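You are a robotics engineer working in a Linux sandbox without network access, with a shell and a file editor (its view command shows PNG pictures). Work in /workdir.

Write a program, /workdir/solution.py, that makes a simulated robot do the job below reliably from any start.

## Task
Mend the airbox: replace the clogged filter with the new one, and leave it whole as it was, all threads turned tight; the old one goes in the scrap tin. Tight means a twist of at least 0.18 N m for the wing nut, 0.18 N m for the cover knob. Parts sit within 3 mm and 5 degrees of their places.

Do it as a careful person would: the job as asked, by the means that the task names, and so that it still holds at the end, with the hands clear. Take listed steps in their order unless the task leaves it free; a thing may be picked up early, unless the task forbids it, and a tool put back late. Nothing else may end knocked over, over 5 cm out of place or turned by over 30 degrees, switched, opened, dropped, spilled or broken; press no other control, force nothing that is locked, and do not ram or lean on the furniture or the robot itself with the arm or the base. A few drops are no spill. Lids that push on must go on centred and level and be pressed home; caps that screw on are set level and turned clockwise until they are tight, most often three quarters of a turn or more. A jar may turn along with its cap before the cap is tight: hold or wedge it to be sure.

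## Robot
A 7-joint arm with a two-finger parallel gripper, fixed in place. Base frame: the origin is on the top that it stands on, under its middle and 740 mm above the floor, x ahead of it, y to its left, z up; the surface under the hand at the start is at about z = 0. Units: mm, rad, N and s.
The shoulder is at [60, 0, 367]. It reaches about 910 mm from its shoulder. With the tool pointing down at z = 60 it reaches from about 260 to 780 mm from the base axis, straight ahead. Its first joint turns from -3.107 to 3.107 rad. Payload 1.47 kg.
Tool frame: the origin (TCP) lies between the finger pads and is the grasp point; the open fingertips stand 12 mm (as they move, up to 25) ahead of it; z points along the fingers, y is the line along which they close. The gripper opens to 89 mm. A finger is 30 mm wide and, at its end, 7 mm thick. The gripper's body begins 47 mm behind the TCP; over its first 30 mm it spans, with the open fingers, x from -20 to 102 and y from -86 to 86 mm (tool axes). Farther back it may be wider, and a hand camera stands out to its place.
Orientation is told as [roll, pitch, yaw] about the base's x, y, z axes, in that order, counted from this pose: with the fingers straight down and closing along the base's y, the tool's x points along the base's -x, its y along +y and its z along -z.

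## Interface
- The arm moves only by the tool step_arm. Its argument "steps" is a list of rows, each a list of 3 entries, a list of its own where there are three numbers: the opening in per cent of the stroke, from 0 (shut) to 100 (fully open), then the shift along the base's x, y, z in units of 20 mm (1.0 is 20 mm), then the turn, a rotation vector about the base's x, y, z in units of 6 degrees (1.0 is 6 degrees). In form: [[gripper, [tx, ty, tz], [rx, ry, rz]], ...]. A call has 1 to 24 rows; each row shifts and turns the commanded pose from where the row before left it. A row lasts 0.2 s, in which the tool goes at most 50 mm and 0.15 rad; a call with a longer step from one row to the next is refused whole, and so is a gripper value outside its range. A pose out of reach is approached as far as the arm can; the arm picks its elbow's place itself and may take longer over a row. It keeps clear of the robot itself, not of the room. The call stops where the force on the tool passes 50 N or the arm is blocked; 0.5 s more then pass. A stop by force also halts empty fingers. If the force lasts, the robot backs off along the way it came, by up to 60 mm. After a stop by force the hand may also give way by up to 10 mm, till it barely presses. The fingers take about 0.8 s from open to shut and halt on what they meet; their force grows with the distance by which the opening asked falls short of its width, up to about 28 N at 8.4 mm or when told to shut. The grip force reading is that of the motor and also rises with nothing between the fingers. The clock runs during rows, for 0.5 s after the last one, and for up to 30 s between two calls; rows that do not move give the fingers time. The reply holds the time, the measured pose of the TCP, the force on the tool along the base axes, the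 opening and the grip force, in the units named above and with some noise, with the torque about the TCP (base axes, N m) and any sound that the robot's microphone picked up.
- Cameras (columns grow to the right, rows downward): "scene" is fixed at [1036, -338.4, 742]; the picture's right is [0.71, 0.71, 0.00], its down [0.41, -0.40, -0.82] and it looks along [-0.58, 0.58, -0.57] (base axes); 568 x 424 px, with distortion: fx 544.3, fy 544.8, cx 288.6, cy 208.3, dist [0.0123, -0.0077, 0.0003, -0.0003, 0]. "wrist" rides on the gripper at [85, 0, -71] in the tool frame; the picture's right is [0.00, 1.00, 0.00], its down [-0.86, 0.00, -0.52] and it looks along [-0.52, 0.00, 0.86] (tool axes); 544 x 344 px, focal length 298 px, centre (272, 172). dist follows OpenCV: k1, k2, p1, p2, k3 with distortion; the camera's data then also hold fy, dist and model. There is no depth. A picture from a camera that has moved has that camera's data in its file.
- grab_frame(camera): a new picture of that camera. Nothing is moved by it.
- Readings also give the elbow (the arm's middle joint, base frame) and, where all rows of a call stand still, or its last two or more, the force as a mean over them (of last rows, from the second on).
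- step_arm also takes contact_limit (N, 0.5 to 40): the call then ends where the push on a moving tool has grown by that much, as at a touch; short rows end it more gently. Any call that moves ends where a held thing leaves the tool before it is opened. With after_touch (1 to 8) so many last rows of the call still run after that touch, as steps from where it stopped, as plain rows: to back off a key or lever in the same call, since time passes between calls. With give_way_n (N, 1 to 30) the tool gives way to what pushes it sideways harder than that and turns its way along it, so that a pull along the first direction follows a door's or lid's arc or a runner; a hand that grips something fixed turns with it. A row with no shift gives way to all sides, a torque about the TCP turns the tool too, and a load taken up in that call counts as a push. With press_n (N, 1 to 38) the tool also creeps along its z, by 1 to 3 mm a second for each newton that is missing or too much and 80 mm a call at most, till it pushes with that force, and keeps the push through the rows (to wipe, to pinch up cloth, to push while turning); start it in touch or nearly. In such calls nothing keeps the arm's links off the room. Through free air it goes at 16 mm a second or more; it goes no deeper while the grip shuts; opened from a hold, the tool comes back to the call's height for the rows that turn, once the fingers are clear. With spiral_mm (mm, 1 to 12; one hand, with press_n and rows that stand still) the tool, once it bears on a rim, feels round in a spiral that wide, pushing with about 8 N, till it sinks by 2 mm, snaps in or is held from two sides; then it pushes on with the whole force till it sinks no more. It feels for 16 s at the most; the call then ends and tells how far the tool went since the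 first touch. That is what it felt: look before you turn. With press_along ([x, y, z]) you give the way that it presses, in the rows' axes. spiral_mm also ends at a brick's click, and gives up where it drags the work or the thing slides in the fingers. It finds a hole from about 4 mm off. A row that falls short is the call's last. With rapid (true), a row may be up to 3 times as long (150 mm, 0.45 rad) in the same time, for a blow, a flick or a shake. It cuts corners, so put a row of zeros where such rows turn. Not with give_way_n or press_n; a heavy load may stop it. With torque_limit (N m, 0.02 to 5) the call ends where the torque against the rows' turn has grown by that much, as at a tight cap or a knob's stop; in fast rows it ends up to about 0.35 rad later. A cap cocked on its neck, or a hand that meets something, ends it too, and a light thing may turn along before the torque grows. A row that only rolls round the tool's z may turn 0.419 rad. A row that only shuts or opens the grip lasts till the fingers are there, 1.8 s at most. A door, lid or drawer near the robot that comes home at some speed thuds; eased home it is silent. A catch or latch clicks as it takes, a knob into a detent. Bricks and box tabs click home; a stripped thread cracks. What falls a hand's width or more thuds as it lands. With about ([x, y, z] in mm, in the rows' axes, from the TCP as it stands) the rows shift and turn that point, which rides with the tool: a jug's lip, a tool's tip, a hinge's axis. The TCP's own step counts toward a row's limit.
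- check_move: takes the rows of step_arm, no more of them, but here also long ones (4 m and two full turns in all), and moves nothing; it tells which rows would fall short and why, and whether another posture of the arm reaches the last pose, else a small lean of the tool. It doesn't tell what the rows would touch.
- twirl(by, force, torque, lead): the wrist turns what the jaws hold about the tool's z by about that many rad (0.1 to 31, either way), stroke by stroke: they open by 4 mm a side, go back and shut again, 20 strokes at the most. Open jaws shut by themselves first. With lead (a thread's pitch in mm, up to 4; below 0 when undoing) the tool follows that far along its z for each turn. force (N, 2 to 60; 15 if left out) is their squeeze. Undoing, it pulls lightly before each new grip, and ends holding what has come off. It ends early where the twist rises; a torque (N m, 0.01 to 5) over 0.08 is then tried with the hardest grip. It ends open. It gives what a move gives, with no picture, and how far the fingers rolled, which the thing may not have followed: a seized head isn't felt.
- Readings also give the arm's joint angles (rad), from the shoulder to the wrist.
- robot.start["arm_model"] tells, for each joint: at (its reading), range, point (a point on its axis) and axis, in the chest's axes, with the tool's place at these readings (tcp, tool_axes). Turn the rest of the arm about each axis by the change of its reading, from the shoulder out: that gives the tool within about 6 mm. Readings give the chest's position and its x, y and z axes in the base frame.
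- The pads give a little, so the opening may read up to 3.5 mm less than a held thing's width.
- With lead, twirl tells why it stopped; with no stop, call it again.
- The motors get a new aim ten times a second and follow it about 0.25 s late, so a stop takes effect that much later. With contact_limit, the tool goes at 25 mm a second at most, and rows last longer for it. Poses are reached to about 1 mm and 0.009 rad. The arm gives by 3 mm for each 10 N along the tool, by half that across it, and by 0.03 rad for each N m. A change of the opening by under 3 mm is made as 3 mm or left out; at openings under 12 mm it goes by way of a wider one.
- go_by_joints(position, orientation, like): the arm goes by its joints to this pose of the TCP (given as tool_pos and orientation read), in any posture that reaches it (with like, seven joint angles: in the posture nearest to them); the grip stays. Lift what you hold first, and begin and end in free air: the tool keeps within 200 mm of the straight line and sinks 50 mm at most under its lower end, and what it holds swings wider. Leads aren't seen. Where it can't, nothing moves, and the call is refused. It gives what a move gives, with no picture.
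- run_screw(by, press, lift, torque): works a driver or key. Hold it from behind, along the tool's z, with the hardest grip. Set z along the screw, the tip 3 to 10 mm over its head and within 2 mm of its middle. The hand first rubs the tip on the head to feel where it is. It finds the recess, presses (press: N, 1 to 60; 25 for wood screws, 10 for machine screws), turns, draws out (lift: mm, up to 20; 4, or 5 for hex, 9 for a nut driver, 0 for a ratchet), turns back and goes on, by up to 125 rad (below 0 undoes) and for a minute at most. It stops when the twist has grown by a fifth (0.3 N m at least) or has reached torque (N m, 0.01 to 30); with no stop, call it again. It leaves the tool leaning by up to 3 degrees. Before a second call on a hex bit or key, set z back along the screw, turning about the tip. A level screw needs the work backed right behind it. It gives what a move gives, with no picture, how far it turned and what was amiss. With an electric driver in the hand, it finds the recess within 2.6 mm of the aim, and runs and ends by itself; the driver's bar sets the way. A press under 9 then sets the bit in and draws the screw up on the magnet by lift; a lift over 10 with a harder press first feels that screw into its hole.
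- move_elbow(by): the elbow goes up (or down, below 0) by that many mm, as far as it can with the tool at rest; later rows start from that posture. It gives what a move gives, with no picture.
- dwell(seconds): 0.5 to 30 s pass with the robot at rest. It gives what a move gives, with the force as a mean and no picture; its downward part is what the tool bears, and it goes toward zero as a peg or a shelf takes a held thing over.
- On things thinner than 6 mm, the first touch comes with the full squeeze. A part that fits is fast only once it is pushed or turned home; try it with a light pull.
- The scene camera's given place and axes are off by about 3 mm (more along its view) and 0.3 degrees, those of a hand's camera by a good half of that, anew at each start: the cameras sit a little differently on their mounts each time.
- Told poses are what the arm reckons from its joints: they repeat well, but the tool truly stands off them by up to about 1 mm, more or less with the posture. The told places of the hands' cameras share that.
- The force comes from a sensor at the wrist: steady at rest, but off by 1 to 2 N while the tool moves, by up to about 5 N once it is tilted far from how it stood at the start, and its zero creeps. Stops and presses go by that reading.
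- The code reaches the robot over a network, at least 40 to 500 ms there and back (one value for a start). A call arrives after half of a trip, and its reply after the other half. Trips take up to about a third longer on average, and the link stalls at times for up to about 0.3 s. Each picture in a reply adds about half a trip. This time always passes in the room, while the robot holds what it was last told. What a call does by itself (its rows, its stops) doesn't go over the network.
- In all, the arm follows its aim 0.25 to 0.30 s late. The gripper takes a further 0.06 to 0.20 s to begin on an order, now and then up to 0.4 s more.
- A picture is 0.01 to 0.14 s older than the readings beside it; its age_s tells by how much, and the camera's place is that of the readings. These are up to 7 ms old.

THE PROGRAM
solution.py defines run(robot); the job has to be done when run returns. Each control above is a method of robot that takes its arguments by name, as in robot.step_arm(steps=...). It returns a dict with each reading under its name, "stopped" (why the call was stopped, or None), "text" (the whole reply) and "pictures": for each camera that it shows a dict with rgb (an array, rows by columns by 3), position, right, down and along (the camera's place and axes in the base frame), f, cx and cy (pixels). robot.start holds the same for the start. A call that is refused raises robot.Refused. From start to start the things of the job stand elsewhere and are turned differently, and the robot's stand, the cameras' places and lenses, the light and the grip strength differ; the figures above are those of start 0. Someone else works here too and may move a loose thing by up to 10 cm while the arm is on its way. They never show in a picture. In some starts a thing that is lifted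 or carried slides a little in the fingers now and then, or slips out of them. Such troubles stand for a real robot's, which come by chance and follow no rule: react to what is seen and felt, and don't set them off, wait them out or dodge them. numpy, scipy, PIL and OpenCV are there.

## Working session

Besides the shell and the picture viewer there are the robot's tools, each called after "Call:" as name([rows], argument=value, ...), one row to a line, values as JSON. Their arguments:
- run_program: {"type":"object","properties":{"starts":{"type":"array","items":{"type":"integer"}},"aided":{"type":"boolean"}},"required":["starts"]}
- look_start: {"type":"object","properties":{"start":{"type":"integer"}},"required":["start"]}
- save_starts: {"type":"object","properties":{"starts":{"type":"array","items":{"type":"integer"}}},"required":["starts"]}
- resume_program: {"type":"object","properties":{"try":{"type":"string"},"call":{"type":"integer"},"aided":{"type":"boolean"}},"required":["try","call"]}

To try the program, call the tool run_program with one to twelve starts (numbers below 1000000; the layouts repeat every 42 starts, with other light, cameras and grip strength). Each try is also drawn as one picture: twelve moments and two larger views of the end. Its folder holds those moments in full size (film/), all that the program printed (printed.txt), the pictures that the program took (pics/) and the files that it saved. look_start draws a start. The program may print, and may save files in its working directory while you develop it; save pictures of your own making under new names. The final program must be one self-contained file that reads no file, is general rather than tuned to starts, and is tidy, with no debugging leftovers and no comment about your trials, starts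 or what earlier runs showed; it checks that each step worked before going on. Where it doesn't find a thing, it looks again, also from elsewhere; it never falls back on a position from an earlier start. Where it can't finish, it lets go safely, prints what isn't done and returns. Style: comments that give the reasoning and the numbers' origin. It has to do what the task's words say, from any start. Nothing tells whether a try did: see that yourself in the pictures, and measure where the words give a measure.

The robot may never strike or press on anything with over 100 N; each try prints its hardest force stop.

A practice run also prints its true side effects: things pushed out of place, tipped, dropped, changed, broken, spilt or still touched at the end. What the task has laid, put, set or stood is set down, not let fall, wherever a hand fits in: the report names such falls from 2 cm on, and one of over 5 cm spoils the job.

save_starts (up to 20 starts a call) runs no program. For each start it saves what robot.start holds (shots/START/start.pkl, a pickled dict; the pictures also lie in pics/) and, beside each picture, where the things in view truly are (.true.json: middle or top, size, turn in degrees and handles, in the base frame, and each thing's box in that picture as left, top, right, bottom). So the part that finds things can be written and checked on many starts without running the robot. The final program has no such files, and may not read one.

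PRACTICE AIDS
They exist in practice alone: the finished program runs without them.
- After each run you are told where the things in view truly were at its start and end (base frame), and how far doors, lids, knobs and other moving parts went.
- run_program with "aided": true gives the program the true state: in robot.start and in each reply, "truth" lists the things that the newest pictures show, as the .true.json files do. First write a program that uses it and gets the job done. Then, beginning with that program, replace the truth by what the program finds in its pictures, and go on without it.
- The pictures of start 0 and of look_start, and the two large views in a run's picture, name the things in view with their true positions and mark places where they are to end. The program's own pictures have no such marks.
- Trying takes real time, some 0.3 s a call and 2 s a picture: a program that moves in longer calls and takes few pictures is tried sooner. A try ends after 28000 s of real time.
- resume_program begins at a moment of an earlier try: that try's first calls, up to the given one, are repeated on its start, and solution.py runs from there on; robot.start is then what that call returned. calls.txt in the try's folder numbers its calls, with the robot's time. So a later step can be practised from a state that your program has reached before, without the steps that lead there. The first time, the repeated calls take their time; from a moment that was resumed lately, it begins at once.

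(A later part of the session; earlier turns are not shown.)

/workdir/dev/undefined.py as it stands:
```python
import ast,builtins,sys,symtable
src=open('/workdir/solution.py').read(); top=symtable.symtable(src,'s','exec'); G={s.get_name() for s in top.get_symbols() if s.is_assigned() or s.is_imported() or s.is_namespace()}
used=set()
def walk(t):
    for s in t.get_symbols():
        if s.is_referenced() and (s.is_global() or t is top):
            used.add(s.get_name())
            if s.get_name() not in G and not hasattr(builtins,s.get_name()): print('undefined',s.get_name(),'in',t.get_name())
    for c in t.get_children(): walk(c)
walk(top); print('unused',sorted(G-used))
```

```bash
cd /workdir && cat src/60_job.py
```

```text
# ---------------------------------------------------------------- the job

STACK = (KNOB, COVER, SEAL, NUT, LID)
# Who chooses a spot on the bench first: those that roll should, but wide ones may have to.
PARKING_ORDERS = (STACK, (COVER, KNOB, SEAL, NUT, LID), (COVER, KNOB, LID, SEAL, NUT))
# The upright hand's body would meet the stud while it holds a filter; these pitches clear it by 5 mm.
WALL_GRIPS = [Grip(side, pitch) for side in (-1, 1) for pitch in (-0.54, 0.58)]
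THREAD_START = {KNOB: 175, NUT: 135.5}  # height of the underside where the thread takes
# A stroke brings the same shape back between the fingers: five of six lobes, or the other wing.
STROKE_ANGLE = {KNOB: 5 * PI / 3, NUT: PI}
LEAD = 1 / (2 * PI)  # mm for each rad
WIDE = 60  # opening that passes over a small part however it lies
# Pitches for handling a fallen part. Below the first the camera meets the bench, beyond the
# last the arm runs out of reach; a part on its side falls upright once it is raised by 0.8 rad.
PITCHES = (-0.35, 0, 0.35, 0.7, 1.0)
TRIES = 8  # for each step
TIGHT = 0.3  # N m: the 0.18 asked, and more than the 0.08 by which a reading scatters


def carrying_height(part):
    """Height of the TCP at which a part passes over the stud, even after a slide."""
    return STUD_TOP + part.sag + part.hold


class Job(Scout):
    def __init__(self, robot):
        super().__init__(robot)
        self.loose = {NEW_FILTER}  # the parts that stand on the bench; the others are on the airbox
        self.fallen = set()  # those that may not be standing upright
        self.spots = {}  # where on the bench each part is to wait
        self.wings = 0.0  # yaw of the nut, once it is tight again

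    # ---- where the parts are

    def leave_on_bench(self, part, xy):
        """Note that a part has to be looked for on the bench, beginning at xy."""
        self.loose.add(part)
        self.room.place(part, xy)
        self.room.stack_up({*STACK, OLD_FILTER, NEW_FILTER} - self.loose)

    def leave_on_airbox(self, part):
        self.loose.discard(part)
        self.room.blocks.pop(part.name, None)
        self.room.stack_up({*STACK, OLD_FILTER, NEW_FILTER} - self.loose)

    def sight(self, part):
        """Find a loose part anew, as it may have been moved; a small one may also have toppled."""
        looks = self.viewpoints(self.room.blocks[part.name].xy)
        if part in SHAPES:
            looks = islice(looks, 0 if part in self.fallen else 1)
        xy = self.search_part(part, looks)
        if xy is None and part in SHAPES:
            xy = self.stand_up(part)
        if xy is None:
            self.leave_on_airbox(part)
            raise Setback(f"the {part.name} was not found")
        self.room.place(part, xy)
        return xy

    # ---- taking and setting down

    @contextmanager
    def heading_for(self, pose):
        """If the hand does not get to this pose, back out, and choose another from then on."""
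        try:
            yield
        except Blocked:
            self.room.barred.append(pose)
            self.arm.move(self.arm.pose.at_height(max(self.arm.tcp[2], TRAVEL_Z)), step=30)
            raise

    def approach(self, pose, opening):
        """Bring the open hand to 32 mm over a pose; by feel, as things may have been moved or have toppled."""
        arm, z = self.arm, pose.tcp[2] + 32
        with self.heading_for(pose):
            self.travel(pose)
            arm.open_to(opening)
            if arm.feel(z):
                raise Blocked("something is in the hand's way")
            arm.move(pose.at_height(z))

    def grasp(self, part, pose, grip=UPRIGHT):
        """Go to a part and close on it."""
        arm = self.arm
        self.approach(pose, part.opening)
        if part in self.loose:
            # A last look from close by, which is also the most exact one.
            xy, view = self.room.blocks[part.name].xy, self.look()
            plan = Plan(xy, part.radius + 30, 1)
            seen, score = plan.best(part_scores(view, plan, part) * (plan.distance(xy) < 12))
            if score < 0.3:
                raise Setback(f"the {part.name} has been moved")
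            pose = pose._replace(tcp=pose.tcp + at(centre_of(view, part, seen, 0)[0] - xy, 0))
            arm.move(pose.at_height(pose.tcp[2] + 32))
        # On the airbox a part may sit higher than it should, by as much as the filter's spigot.
        with self.heading_for(pose):
            arm.feel(pose.tcp[2])
            if arm.tcp[2] > pose.tcp[2] + (2 if part in self.loose else 16):
                raise Blocked(f"the fingers do not pass over the {part.name}")
        arm.open_to(0)
        # The pads give up to 3.5 mm, and the seal gives too.
        if not -4 < arm.width - part.width < 2.5:
            self.release(part)
            if part not in self.loose:
                self.leave_on_bench(part, self.axis)
            raise Setback(f"the {part.name} was missed")
        arm.held = part, grip

    def lift(self):
        """Raise the held part to carrying height; along the stud with care, in case it catches."""
        arm, (part, _) = self.arm, self.arm.held
        z = carrying_height(part)
        if gap(arm.tcp, self.axis) > 60:
            arm.move(arm.pose.at_height(z), step=30)
        elif arm.pose.tcp[2] < z - 2 and arm.feel(z, limit=15):
            raise Trouble(f"the {part.name} catches on something")

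    def carry(self, pose):
        self.lift()
        self.travel(pose, self.arm.pose.tcp[2])

    def release(self, part):
        self.arm.held = None
        self.arm.open_to(part.opening)
        self.arm.move(self.arm.pose.at_height(self.arm.pose.tcp[2] + 35), step=20)

    def set_down(self, pose, early):
        """Lower the held part from over a pose until it stands; it may land so much early, having slid."""
        arm, (part, _) = self.arm, self.arm.held
        rest = pose.tcp[2]
        with self.heading_for(pose):
            arm.fly(pose.at_height(rest + part.sag + 35))
            touched = arm.feel(rest + 8) or arm.feel(rest - 18, step=1.5, limit=3)
            if not touched or arm.tcp[2] > rest + early:
                raise Blocked(f"the {part.name} cannot be set down")
        self.release(part)

    def park(self):
        """Set the held part on its spot on the bench."""
        part, grip = self.arm.held
        xy = self.spots.get(part)
        if xy is None or self.room.clearance(at(xy, 0), [part.name]) < part.radius:
            xy = self.spots[part] = self.room.free_spot(part)[1]
        pose = self.best_pose(grip.poses(xy, part.hold), part.opening, [part.name])
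        self.carry(pose)
        try:
            self.set_down(pose, early=part.sag + 12)
        except Blocked:
            self.room.blocks[f"something at {xy}"] = Block(xy, part.radius, 25)
            raise
        self.leave_on_bench(part, xy)

    def stand_up(self, part):
        """Get a small part to stand on the bench with room round it; returns where, or None if it is lost."""
        top = np.zeros(3)
        self.fallen.add(part)
        for turns in range(8):
            lie = self.search_fallen(part)
            if not lie:
                return None
            self.room.place(part, lie.xy)
            # On its side the knob's ends look much alike; but its top is where the last turn left it.
            if part is KNOB and top[:2] @ unit(lie.azimuth) < 0:
                lie = lie._replace(azimuth=lie.azimuth + PI)
            room = max(self.room.merit(pose, part.opening, [part.name]) for pose in UPRIGHT.poses(lie.xy, part.hold))
            if not lie.tilt and not lie.floor and (room > 0 or turns):
                return lie.xy
            top = self.turn_over(part, lie)
        raise Trouble(f"the {part.name} cannot be stood up")

    def turn_over(self, part, lie):
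        """Take a fallen part to free bench, and pitch the hand to raise it; returns where its top then points."""
        arm = self.arm
        pose, goal, top = self.plan_turn(part, lie)
        self.travel(pose._replace(pitch=0))
        self.approach(pose, WIDE)
        arm.feel(pose.tcp[2])
        arm.open_to(0)
        if arm.width < part.width / 2:
            self.release(part)
            raise Setback(f"the fallen {part.name} was missed")
        arm.held = part, UPRIGHT
        # The hand only swings round while it is upright, where the wrist is far from flipping over.
        self.carry(pose._replace(pitch=0))
        self.carry(goal._replace(pitch=0))
        self.set_down(goal, early=30)
        self.leave_on_bench(part, goal.tcp[:2])
        arm.fly(goal._replace(pitch=0).at_height(TRAVEL_Z))
        return top

    def plan_turn(self, part, lie):
        """The poses in which to take a fallen part and to set it down, and where its top then points."""
        room, ignore = self.room, [part.name] + AIRBOX * bool(lie.floor)
        goals = [goal for goal in (room.room_to_pitch(part, pitch) for pitch in PITCHES) if goal]
        if not goals:
            raise Trouble(f"there is no room to stand the {part.name} up")
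        # On the airbox the fingers have to close past the stud, with the hand's body on the outside.
        yaws = [math.atan2(*(self.axis - lie.xy)[::-1])] if lie.floor else lie.azimuth + np.arange(12) * PI / 6
        top, plans = at(math.sin(lie.tilt) * unit(lie.azimuth), math.cos(lie.tilt)), []
        for yaw, pitch in product(yaws, [0] if lie.floor else PITCHES):
            # The pads' lowest corner goes to the floor. Held near it, the part also reaches the bench as soon as they do.
            pose = Pose(at(lie.xy, lie.floor + 24 * math.cos(pitch) + 15 * abs(math.sin(pitch))), wound(lie.xy, yaw), pitch)
            pose = pose._replace(tcp=pose.tcp - at(pose.axes @ [-8 if pitch >= 0 else 4, 0, 18], 0))
            way = (pose, pose.at_height(TRAVEL_Z), pose._replace(pitch=pitch / 2).at_height(TRAVEL_Z))
            # Room from known things comes first; unknown ones may well be lower than they are taken to be.
            known, unknown = (min(room.merit(p, WIDE, ignore + more) for p in way) for more in (["unknown"], []))
            for goal in goals:
                after = (goal.turn * pose.turn.inv()).apply(top)
                # Then the top is to end high, and a pitch has to be worth its poorer hold.
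                plans.append((min(known, 5) + min(unknown, 0) / 20 + after[2] - abs(pitch) / 2, pose, goal, after))
        return max(plans, key=lambda plan: plan[0])[1:]

    def slide_on(self, pose):
        """Carry the held part over the stud, and lower it until the hand is at a pose."""
        arm, (part, _), rest = self.arm, self.arm.held, pose.tcp[2]
        # A hand that stops lower than this has the part past all snags, though it may have slid in the fingers.
        home = rest + min(part.snag - 1.5, 12)
        width = arm.width
        self.lift()
        # A filter that has swung down in the fingers reads about 2.5 mm thinner, and would not go on straight.
        if arm.width < width - 1.8:
            raise Setback(f"the {part.name} has slid in the fingers")
        self.travel(pose, arm.pose.tcp[2])
        for spirals in (1, 1, 0):
            if not arm.feel(rest + 5, step=3):
                arm.feel(rest - 4, step=1.5, limit=3)
            if arm.tcp[2] > home and spirals:
                arm.spiral()
            if arm.tcp[2] < home:
                return
        raise Setback(f"the {part.name} does not go on")

    # ---- threads

    def unscrew(self, part):
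        """Turn a part off its thread, stroke by stroke; ends with it held."""
        arm, stroke = self.arm, STROKE_ANGLE[part]
        poses = UPRIGHT.poses(self.axis, part.seat + part.hold, *((self.wings_on_stud(), PI) if part is NUT else ()))
        pose = min(poses, key=lambda p: abs(yaw_for(self.axis, p.yaw) - stroke / 2))
        self.grasp(part, pose)
        for n in range(round(12 * 2 * PI / stroke)):
            arm.roll(stroke)
            # A light pull tells whether the thread still holds.
            if not arm.feel(arm.pose.tcp[2] + 9, step=1.5, limit=7):
                return
            self.regrip(part, pose, min(part.seat + (n + 1) * stroke * LEAD, THREAD_START[part]))
        raise Trouble(f"the {part.name} does not come off")

    def regrip(self, part, pose, underside):
        """Let go, turn back to the start of a stroke, and close again where the part has got to."""
        arm = self.arm
        arm.open_to(part.opening)
        arm.roll(pose.yaw - arm.pose.yaw)
        arm.move(pose.at_height(underside + part.hold))
        arm.open_to(0)

    def screw_on(self, part, pose):
        """Turn the held part from the start of its thread until it is tight; returns the turns that took."""
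        arm, stroke = self.arm, STROKE_ANGLE[part]
        for n in range(round(12 * 2 * PI / stroke)):
            end = pose.yaw - stroke
            while arm.pose.yaw > end + 0.02:
                if arm.roll(end - arm.pose.yaw, torque_limit=0.22) and self.tighten():
                    return (n * stroke + pose.yaw - arm.pose.yaw) / (2 * PI)
            self.regrip(part, pose, max(THREAD_START[part] - (n + 1) * stroke * LEAD, part.seat))
        raise Trouble(f"the {part.name} does not get tight")

    def tighten(self):
        """After a stop by torque, go on in steps of about 0.06 N m; True once two readings show it tight."""
        readings = []
        for _ in range(14):
            self.arm.roll(-0.05)
            readings.append(self.arm.reading["wrist_torque"][2])
            if sum(torque > TIGHT for torque in readings) == 2:
                return True
            if len(readings) > 5 and max(readings[-3:]) < 0.1:
                break
        return False

    # ---- the parts on the stud

    def pick_up(self, part):
        """Take one of the stack's parts from the bench or from the stud."""
        if part in self.loose:
            xy = self.sight(part)
            across = (math.radians(np.argmax(wing_scores(self.look_at(xy), xy, 0))), PI) if part is NUT else ()
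            self.grasp(part, self.best_pose(UPRIGHT.poses(xy, part.hold, *across), part.opening, [part.name]))
        elif part in THREAD_START:
            self.unscrew(part)
        else:
            # The seal sits between the nut's wings, so the fingers go either side of those.
            across = (self.wings_on_stud(), PI) if part is SEAL else ()
            poses = UPRIGHT.poses(self.axis, part.seat + part.hold, *across)
            self.grasp(part, self.best_pose(poses, part.opening, AIRBOX))

    def take_off(self, part):
        self.pick_up(part)
        self.park()

    def put_on(self, part):
        # Only a grip taken on the bench tells, by the hand's height, whether the part is home.
        if part not in self.loose:
            self.take_off(part)
        self.pick_up(part)
        z = THREAD_START.get(part, part.seat) + part.hold
        if part in THREAD_START:
            pose = Pose(at(self.axis, z), yaw_for(self.axis, -STROKE_ANGLE[part] / 2))
        else:
            poses = UPRIGHT.poses(self.axis, z, *((self.wings, PI) if part is SEAL else ()))
            pose = self.best_pose(poses, part.opening, AIRBOX)
        self.slide_on(pose)
        # The threads' pitch is 1 mm, and the parts draw up about 1 mm before they reach their seats.
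        short = part in THREAD_START and THREAD_START[part] - part.seat - self.screw_on(part, pose) > 3
        self.release(part)
        self.leave_on_airbox(part)
        if short:
            raise Setback(f"the {part.name} binds before it is home")
        if part is NUT:
            self.wings = self.wings_on_stud()

    # ---- the filters

    def pick_up_filter(self, part, xy, floor, ignore):
        """Take a filter with a grip that also suits the place where it is to go; returns the pose there."""
        source = (self.sight(part), 0, [part.name]) if part in self.loose else (self.axis, part.seat, AIRBOX)
        top = carrying_height(part)

        def options(grip, xy, floor, ignore):
            return [(min(self.room.merit(p, part.opening, ignore) for p in (pose, pose.at_height(top))), pose)
                    for pose in grip.poses(xy, floor + part.hold, period=0.3)]

        # The tighter end decides; then come more room at both ends, and little turning.
        plans = [(min(m, n) + 0.05 * (m + n) - 2 * abs(a.yaw - b.yaw), grip, a, b)
                 for grip in WALL_GRIPS
                 for (m, a), (n, b) in product(options(grip, *source), options(grip, xy, floor, ignore))]
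        for _, grip, a, b in sorted(plans, key=lambda plan: -plan[0])[:200]:
            if all(ease(a.towards(b, t).at_height(top)) > 0 for t in np.linspace(0, 1, 9)):
                self.grasp(part, a, grip)
                return b
        raise Trouble(f"no way is found to carry the {part.name}")

    def scrap(self, part):
        blocks = self.room.blocks
        tin = blocks["tin"] = self.search_tin(self.viewpoints(blocks["tin"].xy))
        pose = self.pick_up_filter(part, tin.xy, TIN_FLOOR, ["tin"])
        # Set 5 mm off the middle, so that the outer finger has room inside the tin.
        pose = pose._replace(tcp=pose.tcp - at(5 * self.arm.held[1].side * unit(pose.yaw + PI / 2), 0))
        self.carry(pose)
        # On the tin's rim it would land 24 mm early.
        self.set_down(pose, early=17)
        view, plan = self.look_at(tin.xy), Plan(tin.xy, 130, 1.5)
        xy, score = plan.best(part_scores(view, plan, part, TIN_FLOOR))
        fit, seen = find_tin([view], Plan(tin.xy, 180, 2), empty=False)
        self.leave_on_bench(part, tin.xy)
        if score < 0.2 or fit < 0.4 or seen.distance(xy) > 5 - part.radius:
            raise Setback(f"the {part.name} is not in the tin")
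        blocks["tin"] = tin._replace(top=TIN_FLOOR + part.height)

    def fit(self, part):
        if part not in self.loose:
            self.pick_up_filter(part, self.spots[part], 0, [part.name])
            self.park()
        self.slide_on(self.pick_up_filter(part, self.axis, part.seat, AIRBOX))
        self.release(part)
        self.leave_on_airbox(part)

    # ---- the whole

    def steps(self):
        return ([(f"take off the {part.name}", self.take_off, part) for part in STACK]
                + [("put the clogged filter in the tin", self.scrap, OLD_FILTER), ("fit the new filter", self.fit, NEW_FILTER)]
                + [(f"put on the {part.name}", self.put_on, part) for part in reversed(STACK)])

    def prepare(self):
        self.survey()
        self.spots = {NEW_FILTER: self.room.blocks[NEW_FILTER.name].xy, **self.room.share_out(PARKING_ORDERS)}

    def attempt(self, step, part):
        """Do a step; after a setback, begin it again from wherever the part has got to."""
        for tries_left in reversed(range(TRIES)):
            try:
                if self.arm.held:
                    self.park()
                return step(part)
            except Setback as setback:
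                if not tries_left:
                    raise
                print(f"Trying again with the {part.name}: {setback}.")
                if isinstance(setback, Slipped):
                    self.after_slip(part)
                if isinstance(setback, Slipped) or tries_left < TRIES - 1:
                    self.fallen.add(part)

    def after_slip(self, part):
        """What slips out over the stud falls onto it; elsewhere it has to be looked for."""
        place = self.arm.tcp[:2]
        self.arm.open_to(part.opening)
        if gap(place, self.axis) < (50 if part.radius == OLD_FILTER.radius else 10):
            self.leave_on_airbox(part)
        else:
            self.leave_on_bench(part, place)

    def withdraw(self):
        """Set down whatever is still held, and take the hand clear."""
        arm = self.arm
        if arm.held:
            with suppress(Setback, Trouble):
                self.park()
        if arm.held:
            part, _ = arm.held
            with suppress(Slipped):
                arm.feel(part.hold)
            self.release(part)
        arm.move(arm.pose.at_height(max(arm.pose.tcp[2], ABOVE_ALL)))


def run(robot):
    job = Job(robot)
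    to_do = job.steps()
    try:
        job.prepare()
        while to_do:
            job.attempt(*to_do[0][1:])
            to_do.pop(0)
        print("The airbox is mended, and the clogged filter is in the tin.")
    except (Setback, Trouble, robot.Refused) as trouble:
        print(f"Giving up: {trouble}. Not done: {', '.join(name for name, _, _ in to_do)}.")
    with suppress(Setback, Trouble, robot.Refused):
        job.withdraw()
```

```bash
cd /workdir && ls runs | sed 's/_start.*//' | sort | uniq -c | tail -20; for r in 034 036 037; do for d in runs/${r}_start*; do n=$(grep -c "Trying again" $d/printed.txt); [ $n -gt 0 ] && { echo "== $d"; grep "Trying again\|Giving up" $d/printed.txt; }; done; done; cat dev/build.py; cat dev/x_trace.py 2>/dev/null || ls dev
```

```text
      1 018
     12 019
      4 020
     12 021
      4 022
      1 023
      1 024
      1 025
      1 026
     12 027
     12 028
      1 029
      1 030
      8 031
     12 032
     10 033
     12 034
     12 035
     12 036
     12 037
import glob,sys
src=''.join(open(f).read() for f in sorted(glob.glob('/workdir/src/*.py'))).rstrip()+'\n'
open('/workdir/dev/sol.py','w').write(src)
if len(sys.argv)>1:
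    if sys.argv[1]=='final': open('/workdir/solution.py','w').write(src)
    else: open('/workdir/solution.py','w').write(src+'\n\n'+''.join(open('/workdir/dev/'+f).read() for f in sys.argv[1:]))
# ======== development: log pictures (and truth when aided), without using it
TN={'cover knob':'cover knob','cover':'airbox cover','seal':'stud seal','wing nut':'wing nut','filter lid':'filter lid','new filter':'new filter','clogged filter':'clogged filter'}
STK=[]
_look=Scout.look
LAST=[{}]
def _l(self):
    v=_look(self); NCALL[0]+=1; arm=self.arm; tag='/'.join(f.name for f in traceback.extract_stack()[-7:-1] if f.name not in('g','_logged','attempt','run','_run'))
    e=dict(tag=tag,pic=v.picture,tcp=arm.tcp,axes=arm.axes,width=arm.width,truth=LAST[0].get('truth',[]),clock=arm.reading['clock'],call=NCALL[0],cam='wrist',mount=self.mount,wood=self.wood,axis=self.axis)
    LOG.append(e); say('   PIC',len(LOG)-1,tag,*[f"{x['name']}:{np.round(x['centre']).astype(int).tolist()}y{x['yaw']:.0f}t{x['tilt']}" for x in e['truth'] if x['name'] in TN.values()]); return v
Scout.look=_l
def spy(name,fmt):
    f=globals()[name]
    def g(*a,**k):
        r=f(*a,**k); say('   =',name,fmt(r,*a)); return r
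    globals()[name]=g
spy('calibrate',lambda r,*a:r and (np.round(r[0],1).tolist(),np.round(r[1],3).tolist()))
spy('find_tin',lambda r,*a:(round(r[0],2),r[1].xy.tolist()))
spy('part_scores',lambda r,v,plan,P,*a:(P.name,round(float(r.max()),2),plan.best(r)[0].round().tolist()))
spy('airbox_scores',lambda r,v,plan:(round(float(r.max()),2),plan.best(r)[0].round().tolist()))
spy('wing_scores',lambda r,*a:(round(float(r.max()),2),int(np.argmax(r))))
traced(Job,'survey','take_off','park','pick_up','put_on','scrap','fit','slide_on','screw_on','unscrew','tighten','set_down','sight','after_slip','withdraw')
_run=run; _print=print
def print(*a):
    say("PRINT",*a)
    if "let fall" not in a[0]: _print(*[str(x).replace("Trying again with the ","")[:90] for x in a],f"#{NCALL[0]}")
def run(robot):
    gf=robot.grab_frame
    def g2(**k):
        LAST[0]=gf(**k); return LAST[0]
    robot.grab_frame=g2
    try: _run(robot)
    except Exception as ex: say(traceback.format_exc()); _print('CRASH',repr(ex),[f.name for f in traceback.extract_tb(ex.__traceback__) if f.name!='g'][2:],'#',NCALL[0])
    pickle.dump(LOG,open('log.pkl','wb'))
_as=Job.after_slip
def _after(self,part):
    arm=self.arm; p=arm.tcp; heard=arm.reading['text'].count('thud')
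    _as(self,part); arm.robot.dwell(seconds=2); NCALL[0]+=1
    e=snap(self,'slip','scene',False); e2=snap(self,'slip','wrist',False)
    t=[x for x in e['truth']+e2['truth'] if x['name']==TN[part.name]]
    say('DROP',part.name,'hand',p.round().tolist(),'fall',round(p[2]-part.hold),'r',round(gap(p,self.axis)),'->',*([np.round(t[0]['centre']).tolist(),'tilt',t[0]['tilt'],'moved',round(gap(p,t[0]['centre']))] if t else ['unseen']),f'#{NCALL[0]}')
Job.after_slip=_after
```

```bash
cd /workdir && cat dev/lean.py; cat dev/t_lean.py; cat dev/t_tip.py; cat dev/x_drop3.py; cat dev/x_log.py
```

```text
from sol import *
Lean = namedtuple("Lean", "fit tilt top")
def tilted(tilt): return Rotation.from_rotvec(at(tilt,0))
def nrm(tilt): return tilted(tilt).apply([0,0,1])
def face_fit(views, part, tilt, top, half, step):
    turn=tilted(tilt); *xy, z = turn.inv().apply(top)
    plan, floor = Plan(xy, half, step, turn), z-part.height
    views = [v for v in views if turn.inv().apply(v.origin - top)[2] > 50]
    if not views: return Lean(0, tilt, top)
    if step<2:
        score=np.mean([part_scores(v,plan,part,floor) for v in views],axis=0)
    else:
        radius,h=CIRCLES[part][-1]
        edge, seen = (sum(m) for m in zip(*(edge_map(v, plan, floor+h, 0.12/step) for v in views)))
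        score=np.mean([outline_map(edge, seen, *plan.ring(radius, 0.7*step)) for radius,_ in CIRCLES[part] if radius>10],axis=0)
        radius, h, *shade = TINTS[part][0]
        score = score*np.max([tint_map(v, plan, radius, floor+h, *shade) for v in views],axis=0)
    place, best = plan.best(score)
    return Lean(best, tilt, turn.apply(at(place, z)))
def lean_of(views, part, xy):
    fits=[]
    for tilt in map(np.array,product(np.arange(-5,6)*0.3,repeat=2)):
        if np.linalg.norm(tilt)<1.55:
            n=nrm(tilt); reach=80+190*math.hypot(*n[:2])
            fits.append(max((face_fit(views,part,tilt,at(xy,90)+s*n,250,5) for s in np.arange(-reach,reach,16)),key=lambda f:f[0]))
    fits=sorted(fits,key=lambda f:-f[0])[:12]
    for step in (3.5,2,1.5):
        fits=[max((face_fit(views,part,tilt+0.035*step*d[:2],top+2*step*d[2]*nrm(tilt),75,step) for d in map(np.array,product((-1,0,1),repeat=3))),key=lambda f:f[0]) for _,tilt,top in fits]
    return sorted(fits,key=lambda f:-f[0])
from t_tip import *; from lean import *; import time,sys
from multiprocessing import Pool
cv2.setNumThreads(1)
def job(a):
    s,p,t,V,axis=a
    c=np.array(t['centre']); t0=time.time(); F=lean_of(V,p,V[0].hand[0][:2])
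    R=[(round(f[0],2),round(np.linalg.norm(f[2]-nrm(f[1])*p.height/2-c)),round(math.degrees(np.linalg.norm(f[1])))) for f in F]
    print(s,p.name,t['tilt'],f'{time.time()-t0:.0f}s',R[0],'wrong',max([r for r in R if r[1]>15],default=None),flush=True)
Pool(2).map(job,[a for a in cases() if a[1] is not COVER and not(a[1] is LID and a[2]["tilt"]>70 and a[0] not in("4","6","19")) and not(a[1] is not LID and min(a[2]["tilt"],180-a[2]["tilt"])<2 and a[2]["centre"][2]<30)],1)
import pickle,re,glob,os,numpy as np,cv2
from sol import *
TN={'filter lid':'filter lid','new filter':'new filter','clogged filter':'clogged filter','cover':'airbox cover'}
PARTS={p.name:p for p in (LID,NEW_FILTER,OLD_FILTER,COVER)}
def cases():
    if not os.path.exists('/tmp/tip.pkl'):
        C=[]
        for f in sorted(glob.glob('/workdir/runs/035_start*/log.txt')):
            L=pickle.load(open(f.replace('.txt','.pkl'),'rb'))
            for m in re.finditer(r'^FALL (.*?) \d+ -> \((\d+), (-?\d+), (\d+)\) pic (\d+)',open(f).read(),re.M):
                n=int(m[5]); E=L[n:n+4]; t=[x for e in E for x in e['truth'] if x['name']==TN[m[1]]][-1]
                if int(m[3])>0: C.append((re.search(r'start(\d+)',f)[1],m[1],t,E))
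        L=pickle.load(open('/workdir/runs/034_start49/log.pkl','rb')); E=L[20:24]
        C.append(('49','new filter',[x for x in E[0]['truth'] if x['name']=='new filter'][0],E))
        pickle.dump(C,open('/tmp/tip.pkl','wb'))
    for s,n,t,E in pickle.load(open('/tmp/tip.pkl','rb')):
        yield s,PARTS[n],t,[View(e['pic'],e['mount'],(e['tcp'],e['axes'],e['width']),e['wood']) for e in E],E[0]['axis']
if __name__=='__main__':
    from mont import mont
    ims=[];lab=[]
    for s,p,t,V,axis in cases():
        if p is COVER or min(t['tilt'],180-t['tilt'])<2 and t['centre'][2]<30 and not (p is LID and s=='4'): continue
        c=np.array(t['centre']); uv=[np.array(v.project(c)) for v in V]; i=np.argmin([np.linalg.norm(x-[272,130]) for x in uv])
        im=cv2.getRectSubPix(V[i].rgb.astype(np.uint8),(260,220),tuple(map(float,uv[i])))[:,:,::-1]; ims.append(im); lab.append(f"{s} {p.name[:3]} {t['tilt']} z{c[2]:.0f}")
    mont(ims,6,'/tmp/a.png',1,lab); print(t)
# ======== development: let the wide parts fall near the airbox, and log how they land
import random
def fall(self,part,goal,lo,hi):
    arm=self.arm; self.lift(); random.seed(int(self.axis.sum()*1e5)+len(part.name)); r=random.uniform(lo,hi)
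    grip=arm.held[1]; way=(goal-self.axis)/gap(goal,self.axis)
    yaw=arm.pose.yaw if gap(arm.tcp,self.axis)<60 else self.far.yaw
    self.carry(grip.pose(self.axis+r*way,arm.pose.tcp[2],yaw)); arm.held=None; arm.open_to(part.opening+10); arm.rest(10)
    arm.move(arm.pose.at_height(330)); arm.move(arm.pose._replace(pitch=0)); arm.open_to(89); n=len(LOG); self.look_round(within_reach(self.axis+60*way),330)
    t=[x for e in LOG[n:] for x in e['truth'] if x['name']==TN[part.name]]
    t=t and t[-1]; R=t and round(gap(t['centre'],self.axis))
    _print('FALL',part.name,round(r),'->',t and (R,round(t['centre'][2]),t['tilt']),'pic',n)
    say('FALL',part.name,round(r),'->',t and (R,round(t['centre'][2]),t['tilt']),'pic',n,f'#{NCALL[0]}')
    self.leave_on_bench(part,np.array(t['centre'][:2]) if t else goal)
    if t and R<80: raise Trouble('x')
def f_stack(self,part):
    self.pick_up(part); fall(self,part,self.spots[part],60 if part is COVER else 10,140)
def f_old(self,part):
    self.pick_up_filter(part,self.room.blocks['tin'].xy,4,['tin']); fall(self,part,self.room.blocks['tin'].xy,40,130)
def f_new(self,part):
    xy=self.room.blocks[part.name].xy; self.far=self.pick_up_filter(part,self.axis,66,AIRBOX); fall(self,part,xy,10,130)
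def steps(self):
    return [('',self.take_off,KNOB),('',lambda p:f_stack(self,p),COVER),('',self.take_off,SEAL),('',self.take_off,NUT),('',lambda p:f_stack(self,p),LID),('',lambda p:f_old(self,p),OLD_FILTER),('',lambda p:f_new(self,p),NEW_FILTER)]
Job.steps=steps
# ======== development logger
import pickle,traceback,functools
LOG=[]; TXT=open('log.txt','w'); DEPTH=[0]
def say(*a): TXT.write(' '.join(map(str,a))+'\n'); TXT.flush()
def short(r):
    skip=('clock','elbow','chest position','chest axes','joints allow','contact_force' if 'mean force' in r else 'zzz')
    t=' | '.join(l for l in r['text'].split('\n') if not l.startswith(skip))
    for a,b in (('contact_force','F'),('wrist_torque','T'),('orientation','o'),('tool_pos','p'),('mean force','mF'),('grip_force','g'),('width','w'),('joint angles','q'),(', ',','),(': ',':'),(' | ',' ')): t=t.replace(a,b)
    return t.replace("the force on the tool changed by as much as was asked; the commanded pose now lies on the row's line,as far along as the tool got",'TOUCH')
NCALL=[0]
_call=Arm.call
def _logged(self,control,**k):
    st=_call(self,control,**k); NCALL[0]+=1
    rows=k.get('steps'); d=''
    if rows: d=f"n{len(rows)} g{rows[0][0]:.0f} d{np.round(20*np.sum([r[1] for r in rows],0),1).tolist()} r{np.round(np.radians(6*np.sum([r[2] for r in rows],0)),2).tolist()}".replace(' ','',0).replace(', ',',')
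    say(f"  #{NCALL[0]} {self.reading['clock']:.0f}",control[:4],d,','.join(f'{a[:6]}={b}' for a,b in k.items() if a!='steps'),short(self.reading))
    return st
Arm.call=_logged
def snap(job,tag,cam='wrist',rest=True):
    arm=job.arm
    if rest: arm.rest(1)
    r=arm.robot.grab_frame(camera=cam); NCALL[0]+=1
    e=dict(tag=tag,pic=r['pictures'][cam],tcp=arm.tcp,axes=arm.axes,width=arm.width,truth=r.get('truth',[]),clock=arm.reading['clock'],call=NCALL[0],cam=cam)
    LOG.append(e); return e
def traced(cls,*names):
    for n in names:
        def deco(f,n=n):
            @functools.wraps(f)
            def g(self,*a,**k):
                say('>'*(DEPTH[0]+1),n,*[x.name for x in a if isinstance(x,Part)],f'#{NCALL[0]}'); DEPTH[0]+=1
                try: return f(self,*a,**k)
                finally: DEPTH[0]-=1
            return g
        setattr(cls,n,deco(getattr(cls,n)))
```

```bash
cd /workdir && for r in 027 028 031 034 036 037; do grep -H "^DROP" runs/${r}_start*/log.txt | sed 's/runs\///; s/\/log.txt:DROP//' | cut -c1-150; done
```

```text
031_start0 cover hand [480.0, 240.0, 221.0] fall 104 r 0 -> [480.0, 239.0, 117.0] tilt 0 moved 1 #252
034_start29 filter lid hand [510.0, -60.0, 153.0] fall 116 r 326 -> [505.0, -59.0, 12.0] tilt 0 moved 5 #336
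034_start43 filter lid hand [100.0, -540.0, 233.0] fall 197 r 210 -> [61.0, -521.0, 12.0] tilt 0 moved 43 #311
034_start44 cover hand [591.0, 38.0, 304.0] fall 187 r 229 -> [568.0, 38.0, 51.0] tilt 0 moved 23 #470
034_start49 new filter hand [122.0, 410.0, 243.0] fall 197 r 109 -> [72.0, 423.0, 54.0] tilt 42 moved 52 #291
034_start53 filter lid hand [161.0, 411.0, 235.0] fall 198 r 279 -> [152.0, 443.0, 12.0] tilt 0 moved 33 #243
034_start53 filter lid hand [152.0, 442.0, 138.0] fall 102 r 305 -> [155.0, 441.0, 12.0] tilt 0 moved 3 #260
034_start55 filter lid hand [580.0, 22.0, 201.0] fall 165 r 308 -> [578.0, 19.0, 12.0] tilt 0 moved 3 #316
036_start58 cover knob hand [439.0, 112.0, 225.0] fall 197 r 179 -> [435.0, 145.0, 10.0] tilt 0 moved 34 #87
036_start59 cover hand [600.0, 69.0, 233.0] fall 116 r 251 -> [598.0, 70.0, 51.0] tilt 0 moved 3 #105
037_start58 cover hand [238.0, 411.0, 315.0] fall 198 r 226 -> [239.0, 411.0, 51.0] tilt 0 moved 1 #103
037_start58 new filter hand [246.0, 198.0, 178.0] fall 132 r 206 -> [249.0, 245.0, 23.0] tilt 0 moved 48 #311
037_start58 filter lid hand [468.0, 1.0, 195.0] fall 158 r 293 -> [468.0, 12.0, 12.0] tilt 0 moved 11 #354
037_start58 cover knob hand [438.0, 112.0, 224.0] fall 196 r 179 -> [379.0, -74.0, 10.0] tilt 180 moved 195 #570
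037_start58 cover knob hand [511.0, -0.0, 224.0] fall 197 r 302 -> [428.0, -40.0, 10.0] tilt 180 moved 92 #702
037_start58 cover knob hand [512.0, -2.0, 224.0] fall 197 r 303 -> [477.0, -30.0, 10.0] tilt 180 moved 45 #835
037_start58 cover knob hand [479.0, -30.0, 225.0] fall 197 r 325 -> [476.0, -44.0, 10.0] tilt 180 moved 14 #873
037_start87 wing nut hand [530.0, 102.0, 225.0] fall 197 r 196 -> [529.0, 101.0, 10.0] tilt 0 moved 1 #344
```

```bash
cd /workdir && python3 dev/build.py final && python3 dev/undefined.py; wc -l solution.py; awk 'length>120' solution.py | wc -l
```

```text
unused ['run']
1447 solution.py
4
```

Call:
run_program(starts=[90,91,92,93,94,95,96,97,98,99,100,101])

```text
start 90: the program ran to its end; ended at 939 s after 541 calls; force stops 0; side effects: none; picture: runs/038_start90/film.png
truly, at the start (base frame, mm): new filter middle [219.0, -344.0, 23.0], turned 175.0 degrees; airbox cover middle [290.0, -530.0, 117.0], turned -90.0 degrees; cover knob middle [290.0, -530.0, 178.0], turned -90.0 degrees; air scrap top [282.0, -785.0, 4.0], turned -68.0 degrees
truly, at the end (base frame, mm): airbox cover middle [290.0, -531.0, 117.0], turned -90.0 degrees; cover knob middle [290.0, -530.0, 178.0], turned -168.0 degrees; clogged filter middle [286.0, -785.0, 27.0], turned -55.0 degrees; air scrap top [282.0, -785.0, 4.0], turned -68.0 degrees; scrap tin middle [282.0, -785.0, 14.0], turned -68.0 degrees; leaflet middle [556.0, -742.0, 133.0], turned -89.0 degrees
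The airbox is mended, and the clogged filter is in the tin.

start 91: the program ran to its end; ended at 961 s after 544 calls; force stops 0; side effects: none; picture: runs/038_start91/film.png
truly, at the start (base frame, mm): new filter middle [59.0, 394.0, 23.0], turned 141.0 degrees; airbox cover middle [170.0, 509.0, 117.0], turned 45.0 degrees; cover knob middle [170.0, 509.0, 178.0], turned 45.0 degrees; air scrap top [367.0, 640.0, 4.0], turned 36.0 degrees
truly, at the end (base frame, mm): airbox cover middle [169.0, 510.0, 117.0], turned 45.0 degrees; cover knob middle [170.0, 509.0, 178.0], turned 148.0 degrees; clogged filter middle [366.0, 646.0, 27.0], turned 47.0 degrees; air scrap top [367.0, 640.0, 4.0], turned 36.0 degrees; leaflet middle [49.0, 715.0, 133.0], turned 44.0 degrees; scrap tin middle [367.0, 640.0, 14.0], turned 36.0 degrees
The airbox is mended, and the clogged filter is in the tin.

start 92: the program ran to its end; ended at 1042 s after 597 calls; force stops 0; side effects: none; picture: runs/038_start92/film.png
truly, at the start (base frame, mm): new filter middle [306.0, 186.0, 23.0], turned 4.0 degrees; airbox cover middle [480.0, 240.0, 117.0], turned 0.0 degrees; cover knob middle [480.0, 240.0, 178.0], turned 0.0 degrees; air scrap top [653.0, 231.0, 4.0], turned -9.0 degrees; leaflet middle [545.0, 445.0, 133.0], turned 4.0 degrees
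truly, at the end (base frame, mm): airbox cover middle [481.0, 240.0, 117.0], turned 0.0 degrees; cover knob middle [480.0, 240.0, 178.0], turned -116.0 degrees; clogged filter middle [649.0, 228.0, 27.0], turned 0.0 degrees; air scrap top [653.0, 231.0, 4.0], turned -9.0 degrees; leaflet middle [545.0, 445.0, 133.0], turned 4.0 degrees; scrap tin middle [653.0, 231.0, 14.0], turned -9.0 degrees
Trying again with the seal: the seal has been moved.
Trying again with the cover: the cover does not go on.
The airbox is mended, and the clogged filter is in the tin.

start 93: the program ran to its end; ended at 952 s after 568 calls; force stops 0; side effects: none; picture: runs/038_start93/film.png
truly, at the start (base frame, mm): new filter middle [262.0, 260.0, 23.0], turned -122.0 degrees; airbox cover middle [430.0, 290.0, 117.0], turned 0.0 degrees; cover knob middle [430.0, 290.0, 178.0], turned 0.0 degrees; air scrap top [664.0, 269.0, 4.0], turned -37.0 degrees; gear cover middle [-100.0, 345.0, 23.0], turned 0.0 degrees; vent plug middle [-5.0, 258.0, 9.0], turned 0.0 degrees
truly, at the end (base frame, mm): airbox cover middle [430.0, 291.0, 117.0], turned 0.0 degrees; cover knob middle [430.0, 290.0, 178.0], turned 84.0 degrees; clogged filter middle [662.0, 266.0, 27.0], turned 0.0 degrees; air scrap top [664.0, 269.0, 4.0], turned -37.0 degrees; leaflet middle [513.0, 571.0, 133.0], turned -2.0 degrees; scrap tin middle [664.0, 269.0, 14.0], turned -37.0 degrees
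The airbox is mended, and the clogged filter is in the tin.

start 94: the program ran to its end; ended at 910 s after 532 calls; force stops 0; side effects: none; picture: runs/038_start94/film.png
truly, at the start (base frame, mm): new filter middle [28.0, 355.0, 23.0], turned -115.0 degrees; airbox cover middle [99.0, 509.0, 117.0], turned 45.0 degrees; cover knob middle [99.0, 509.0, 178.0], turned 45.0 degrees; air scrap top [277.0, 637.0, 4.0], turned 44.0 degrees
truly, at the end (base frame, mm): airbox cover middle [100.0, 510.0, 117.0], turned 45.0 degrees; cover knob middle [99.0, 509.0, 178.0], turned -86.0 degrees; clogged filter middle [273.0, 633.0, 27.0], turned 29.0 degrees; air scrap top [277.0, 637.0, 4.0], turned 44.0 degrees; scrap tin middle [277.0, 637.0, 14.0], turned 44.0 degrees; leaflet middle [44.0, 808.0, 133.0], turned 47.0 degrees
The airbox is mended, and the clogged filter is in the tin.

start 95: the program ran to its end; ended at 1112 s after 543 calls; force stops 0; side effects: none; picture: runs/038_start95/film.png
truly, at the start (base frame, mm): new filter middle [198.0, 247.0, 23.0], turned 12.0 degrees; airbox cover middle [380.0, 240.0, 117.0], turned 0.0 degrees; cover knob middle [380.0, 240.0, 178.0], turned 0.0 degrees; air scrap top [600.0, 207.0, 4.0], turned 17.0 degrees
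truly, at the end (base frame, mm): airbox cover middle [381.0, 240.0, 117.0], turned -15.0 degrees; cover knob middle [380.0, 240.0, 178.0], turned -138.0 degrees; clogged filter middle [606.0, 212.0, 27.0], turned -1.0 degrees; air scrap top [600.0, 207.0, 4.0], turned 17.0 degrees; scrap tin middle [600.0, 207.0, 14.0], turned 17.0 degrees; leaflet middle [588.0, 491.0, 133.0], turned -5.0 degrees
The airbox is mended, and the clogged filter is in the tin.

start 96: the program ran to its end; ended at 902 s after 517 calls; force stops 0; side effects: none; picture: runs/038_start96/film.png
truly, at the start (base frame, mm): new filter middle [341.0, 79.0, 23.0], turned -121.0 degrees; airbox cover middle [380.0, 240.0, 117.0], turned 0.0 degrees; cover knob middle [380.0, 240.0, 178.0], turned 0.0 degrees; air scrap top [616.0, 203.0, 4.0], turned -14.0 degrees; leaflet middle [523.0, 485.0, 133.0], turned 10.0 degrees
truly, at the end (base frame, mm): new filter middle [380.0, 240.0, 89.0], turned -122.0 degrees; airbox cover middle [362.0, 241.0, 137.0], turned 1.0 degrees; cover knob middle [480.0, 70.0, 10.0], turned -138.0 degrees; clogged filter middle [619.0, 205.0, 27.0], turned 0.0 degrees; leaflet middle [523.0, 485.0, 133.0], turned 10.0 degrees; scrap tin middle [616.0, 203.0, 14.0], turned -14.0 degrees
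Trying again with the cover: it slipped out of the fingers.
Trying again with the cover: it slipped out of the fingers.
Trying again with the cover: something is in the hand's way.
Trying again with the cover: the fingers do not pass over the cover.
Trying again with the cover: something is in the hand's way.
Trying again with the cover: the fingers do not pass over the cover.
Trying again with the cover: the fingers do not pass over the cover.
Trying again with the cover: the fingers do not pass over the cover.
Giving up: the fingers do not pass over the cover. Not done: put on the cover, put on the cover knob.

start 97: the program ran to its end; ended at 1071 s after 560 calls; force stops 0; side effects: none; picture: runs/038_start97/film.png
truly, at the start (base frame, mm): new filter middle [269.0, 189.0, 23.0], turned 109.0 degrees; airbox cover middle [430.0, 290.0, 117.0], turned 0.0 degrees; cover knob middle [430.0, 290.0, 178.0], turned 0.0 degrees; air scrap top [617.0, 279.0, 4.0], turned 6.0 degrees; leaflet middle [502.0, 523.0, 133.0], turned -9.0 degrees; scrap tin middle [617.0, 279.0, 14.0], turned 6.0 degrees
truly, at the end (base frame, mm): airbox cover middle [430.0, 291.0, 117.0], turned -15.0 degrees; cover knob middle [430.0, 290.0, 178.0], turned 113.0 degrees; clogged filter middle [610.0, 277.0, 27.0], turned 2.0 degrees; air scrap top [617.0, 279.0, 4.0], turned 6.0 degrees; leaflet middle [502.0, 523.0, 133.0], turned -9.0 degrees; scrap tin middle [617.0, 279.0, 14.0], turned 6.0 degrees
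The airbox is mended, and the clogged filter is in the tin.

start 98: the program ran to its end; ended at 1018 s after 600 calls; force stops 0; side effects: none; picture: runs/038_start98/film.png
truly, at the start (base frame, mm): new filter middle [187.0, 255.0, 23.0], turned -98.0 degrees; airbox cover middle [380.0, 290.0, 117.0], turned 0.0 degrees; cover knob middle [380.0, 290.0, 178.0], turned 0.0 degrees; air scrap top [629.0, 290.0, 4.0], turned -1.0 degrees; leaflet middle [382.0, 533.0, 133.0], turned 4.0 degrees
truly, at the end (base frame, mm): airbox cover middle [380.0, 291.0, 117.0], turned 0.0 degrees; cover knob middle [380.0, 290.0, 178.0], turned -28.0 degrees; clogged filter middle [635.0, 294.0, 27.0], turned 2.0 degrees; air scrap top [629.0, 290.0, 4.0], turned -1.0 degrees; leaflet middle [382.0, 533.0, 133.0], turned 4.0 degrees; scrap tin middle [629.0, 290.0, 14.0], turned -1.0 degrees
The airbox is mended, and the clogged filter is in the tin.

start 99: the program ran to its end; ended at 1993 s after 1222 calls; force stops 0; side effects: none; picture: runs/038_start99/film.png
truly, at the start (base frame, mm): new filter middle [248.0, 366.0, 23.0], turned 88.0 degrees; airbox cover middle [241.0, 580.0, 117.0], turned 45.0 degrees; cover knob middle [241.0, 580.0, 178.0], turned 45.0 degrees; air scrap top [449.0, 584.0, 4.0], turned 32.0 degrees
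truly, at the end (base frame, mm): airbox cover middle [240.0, 579.0, 117.0], turned 23.0 degrees; cover knob middle [-111.0, 308.0, 17.0], turned 159.0 degrees; clogged filter middle [442.0, 583.0, 27.0], turned 27.0 degrees; air scrap top [449.0, 584.0, 4.0], turned 32.0 degrees; leaflet middle [145.0, 834.0, 133.0], turned 50.0 degrees; scrap tin middle [449.0, 584.0, 14.0], turned 32.0 degrees
Trying again with the cover: the cover does not go on.
Trying again with the cover knob: it slipped out of the fingers.
Trying again with the cover knob: the cover knob was not found.
Trying again with the cover knob: the fingers do not pass over the cover knob.
Trying again with the cover knob: the cover knob was missed.
Trying again with the cover knob: the cover knob was not found.
Trying again with the cover knob: the cover knob was missed.
Trying again with the cover knob: the cover knob was not found.
Giving up: the cover knob was missed. Not done: put on the cover knob.

start 100: the program ran to its end; ended at 1280 s after 616 calls; force stops 0; side effects: none; picture: runs/038_start100/film.png
truly, at the start (base frame, mm): new filter middle [248.0, 241.0, 23.0], turned 20.0 degrees; airbox cover middle [430.0, 290.0, 117.0], turned 0.0 degrees; cover knob middle [430.0, 290.0, 178.0], turned 0.0 degrees; air scrap top [611.0, 258.0, 4.0], turned 1.0 degrees
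truly, at the end (base frame, mm): airbox cover middle [431.0, 290.0, 117.0], turned 0.0 degrees; cover knob middle [430.0, 290.0, 178.0], turned 119.0 degrees; clogged filter middle [608.0, 257.0, 27.0], turned 2.0 degrees; air scrap top [611.0, 258.0, 4.0], turned 1.0 degrees; scrap tin middle [611.0, 258.0, 14.0], turned 1.0 degrees; leaflet middle [620.0, 517.0, 133.0], turned -3.0 degrees
Trying again with the seal: it slipped out of the fingers.
The airbox is mended, and the clogged filter is in the tin.

start 101: the program ran to its end; ended at 999 s after 540 calls; force stops 0; side effects: none; picture: runs/038_start101/film.png
truly, at the start (base frame, mm): new filter middle [333.0, 183.0, 23.0], turned 1.0 degrees; airbox cover middle [480.0, 290.0, 117.0], turned 0.0 degrees; cover knob middle [480.0, 290.0, 178.0], turned 0.0 degrees; air scrap top [683.0, 276.0, 4.0], turned 26.0 degrees
truly, at the end (base frame, mm): airbox cover middle [480.0, 291.0, 117.0], turned 0.0 degrees; cover knob middle [480.0, 290.0, 178.0], turned -127.0 degrees; clogged filter middle [678.0, 276.0, 27.0], turned 0.0 degrees; air scrap top [683.0, 276.0, 4.0], turned 26.0 degrees; leaflet middle [524.0, 503.0, 133.0], turned 1.0 degrees; scrap tin middle [683.0, 276.0, 14.0], turned 26.0 degrees
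The airbox is mended, and the clogged filter is in the tin.
```

```bash
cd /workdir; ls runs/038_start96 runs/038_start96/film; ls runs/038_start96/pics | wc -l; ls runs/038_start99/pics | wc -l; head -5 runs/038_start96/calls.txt
```

```text
runs/038_start96:
calls.txt
film
film.png
pics
printed.txt
solution.py

runs/038_start96/film:
00_0s.png
01_39s.png
02_73s.png
03_110s.png
04_154s.png
05_218s.png
06_303s.png
07_420s.png
08_578s.png
09_677s.png
10_793s.png
11_902s.png
60
302
1 1.0 s move_elbow
2 1.9 s step_arm
3 3.4 s step_arm
4 4.4 s step_arm
5 4.6 s grab_frame
```

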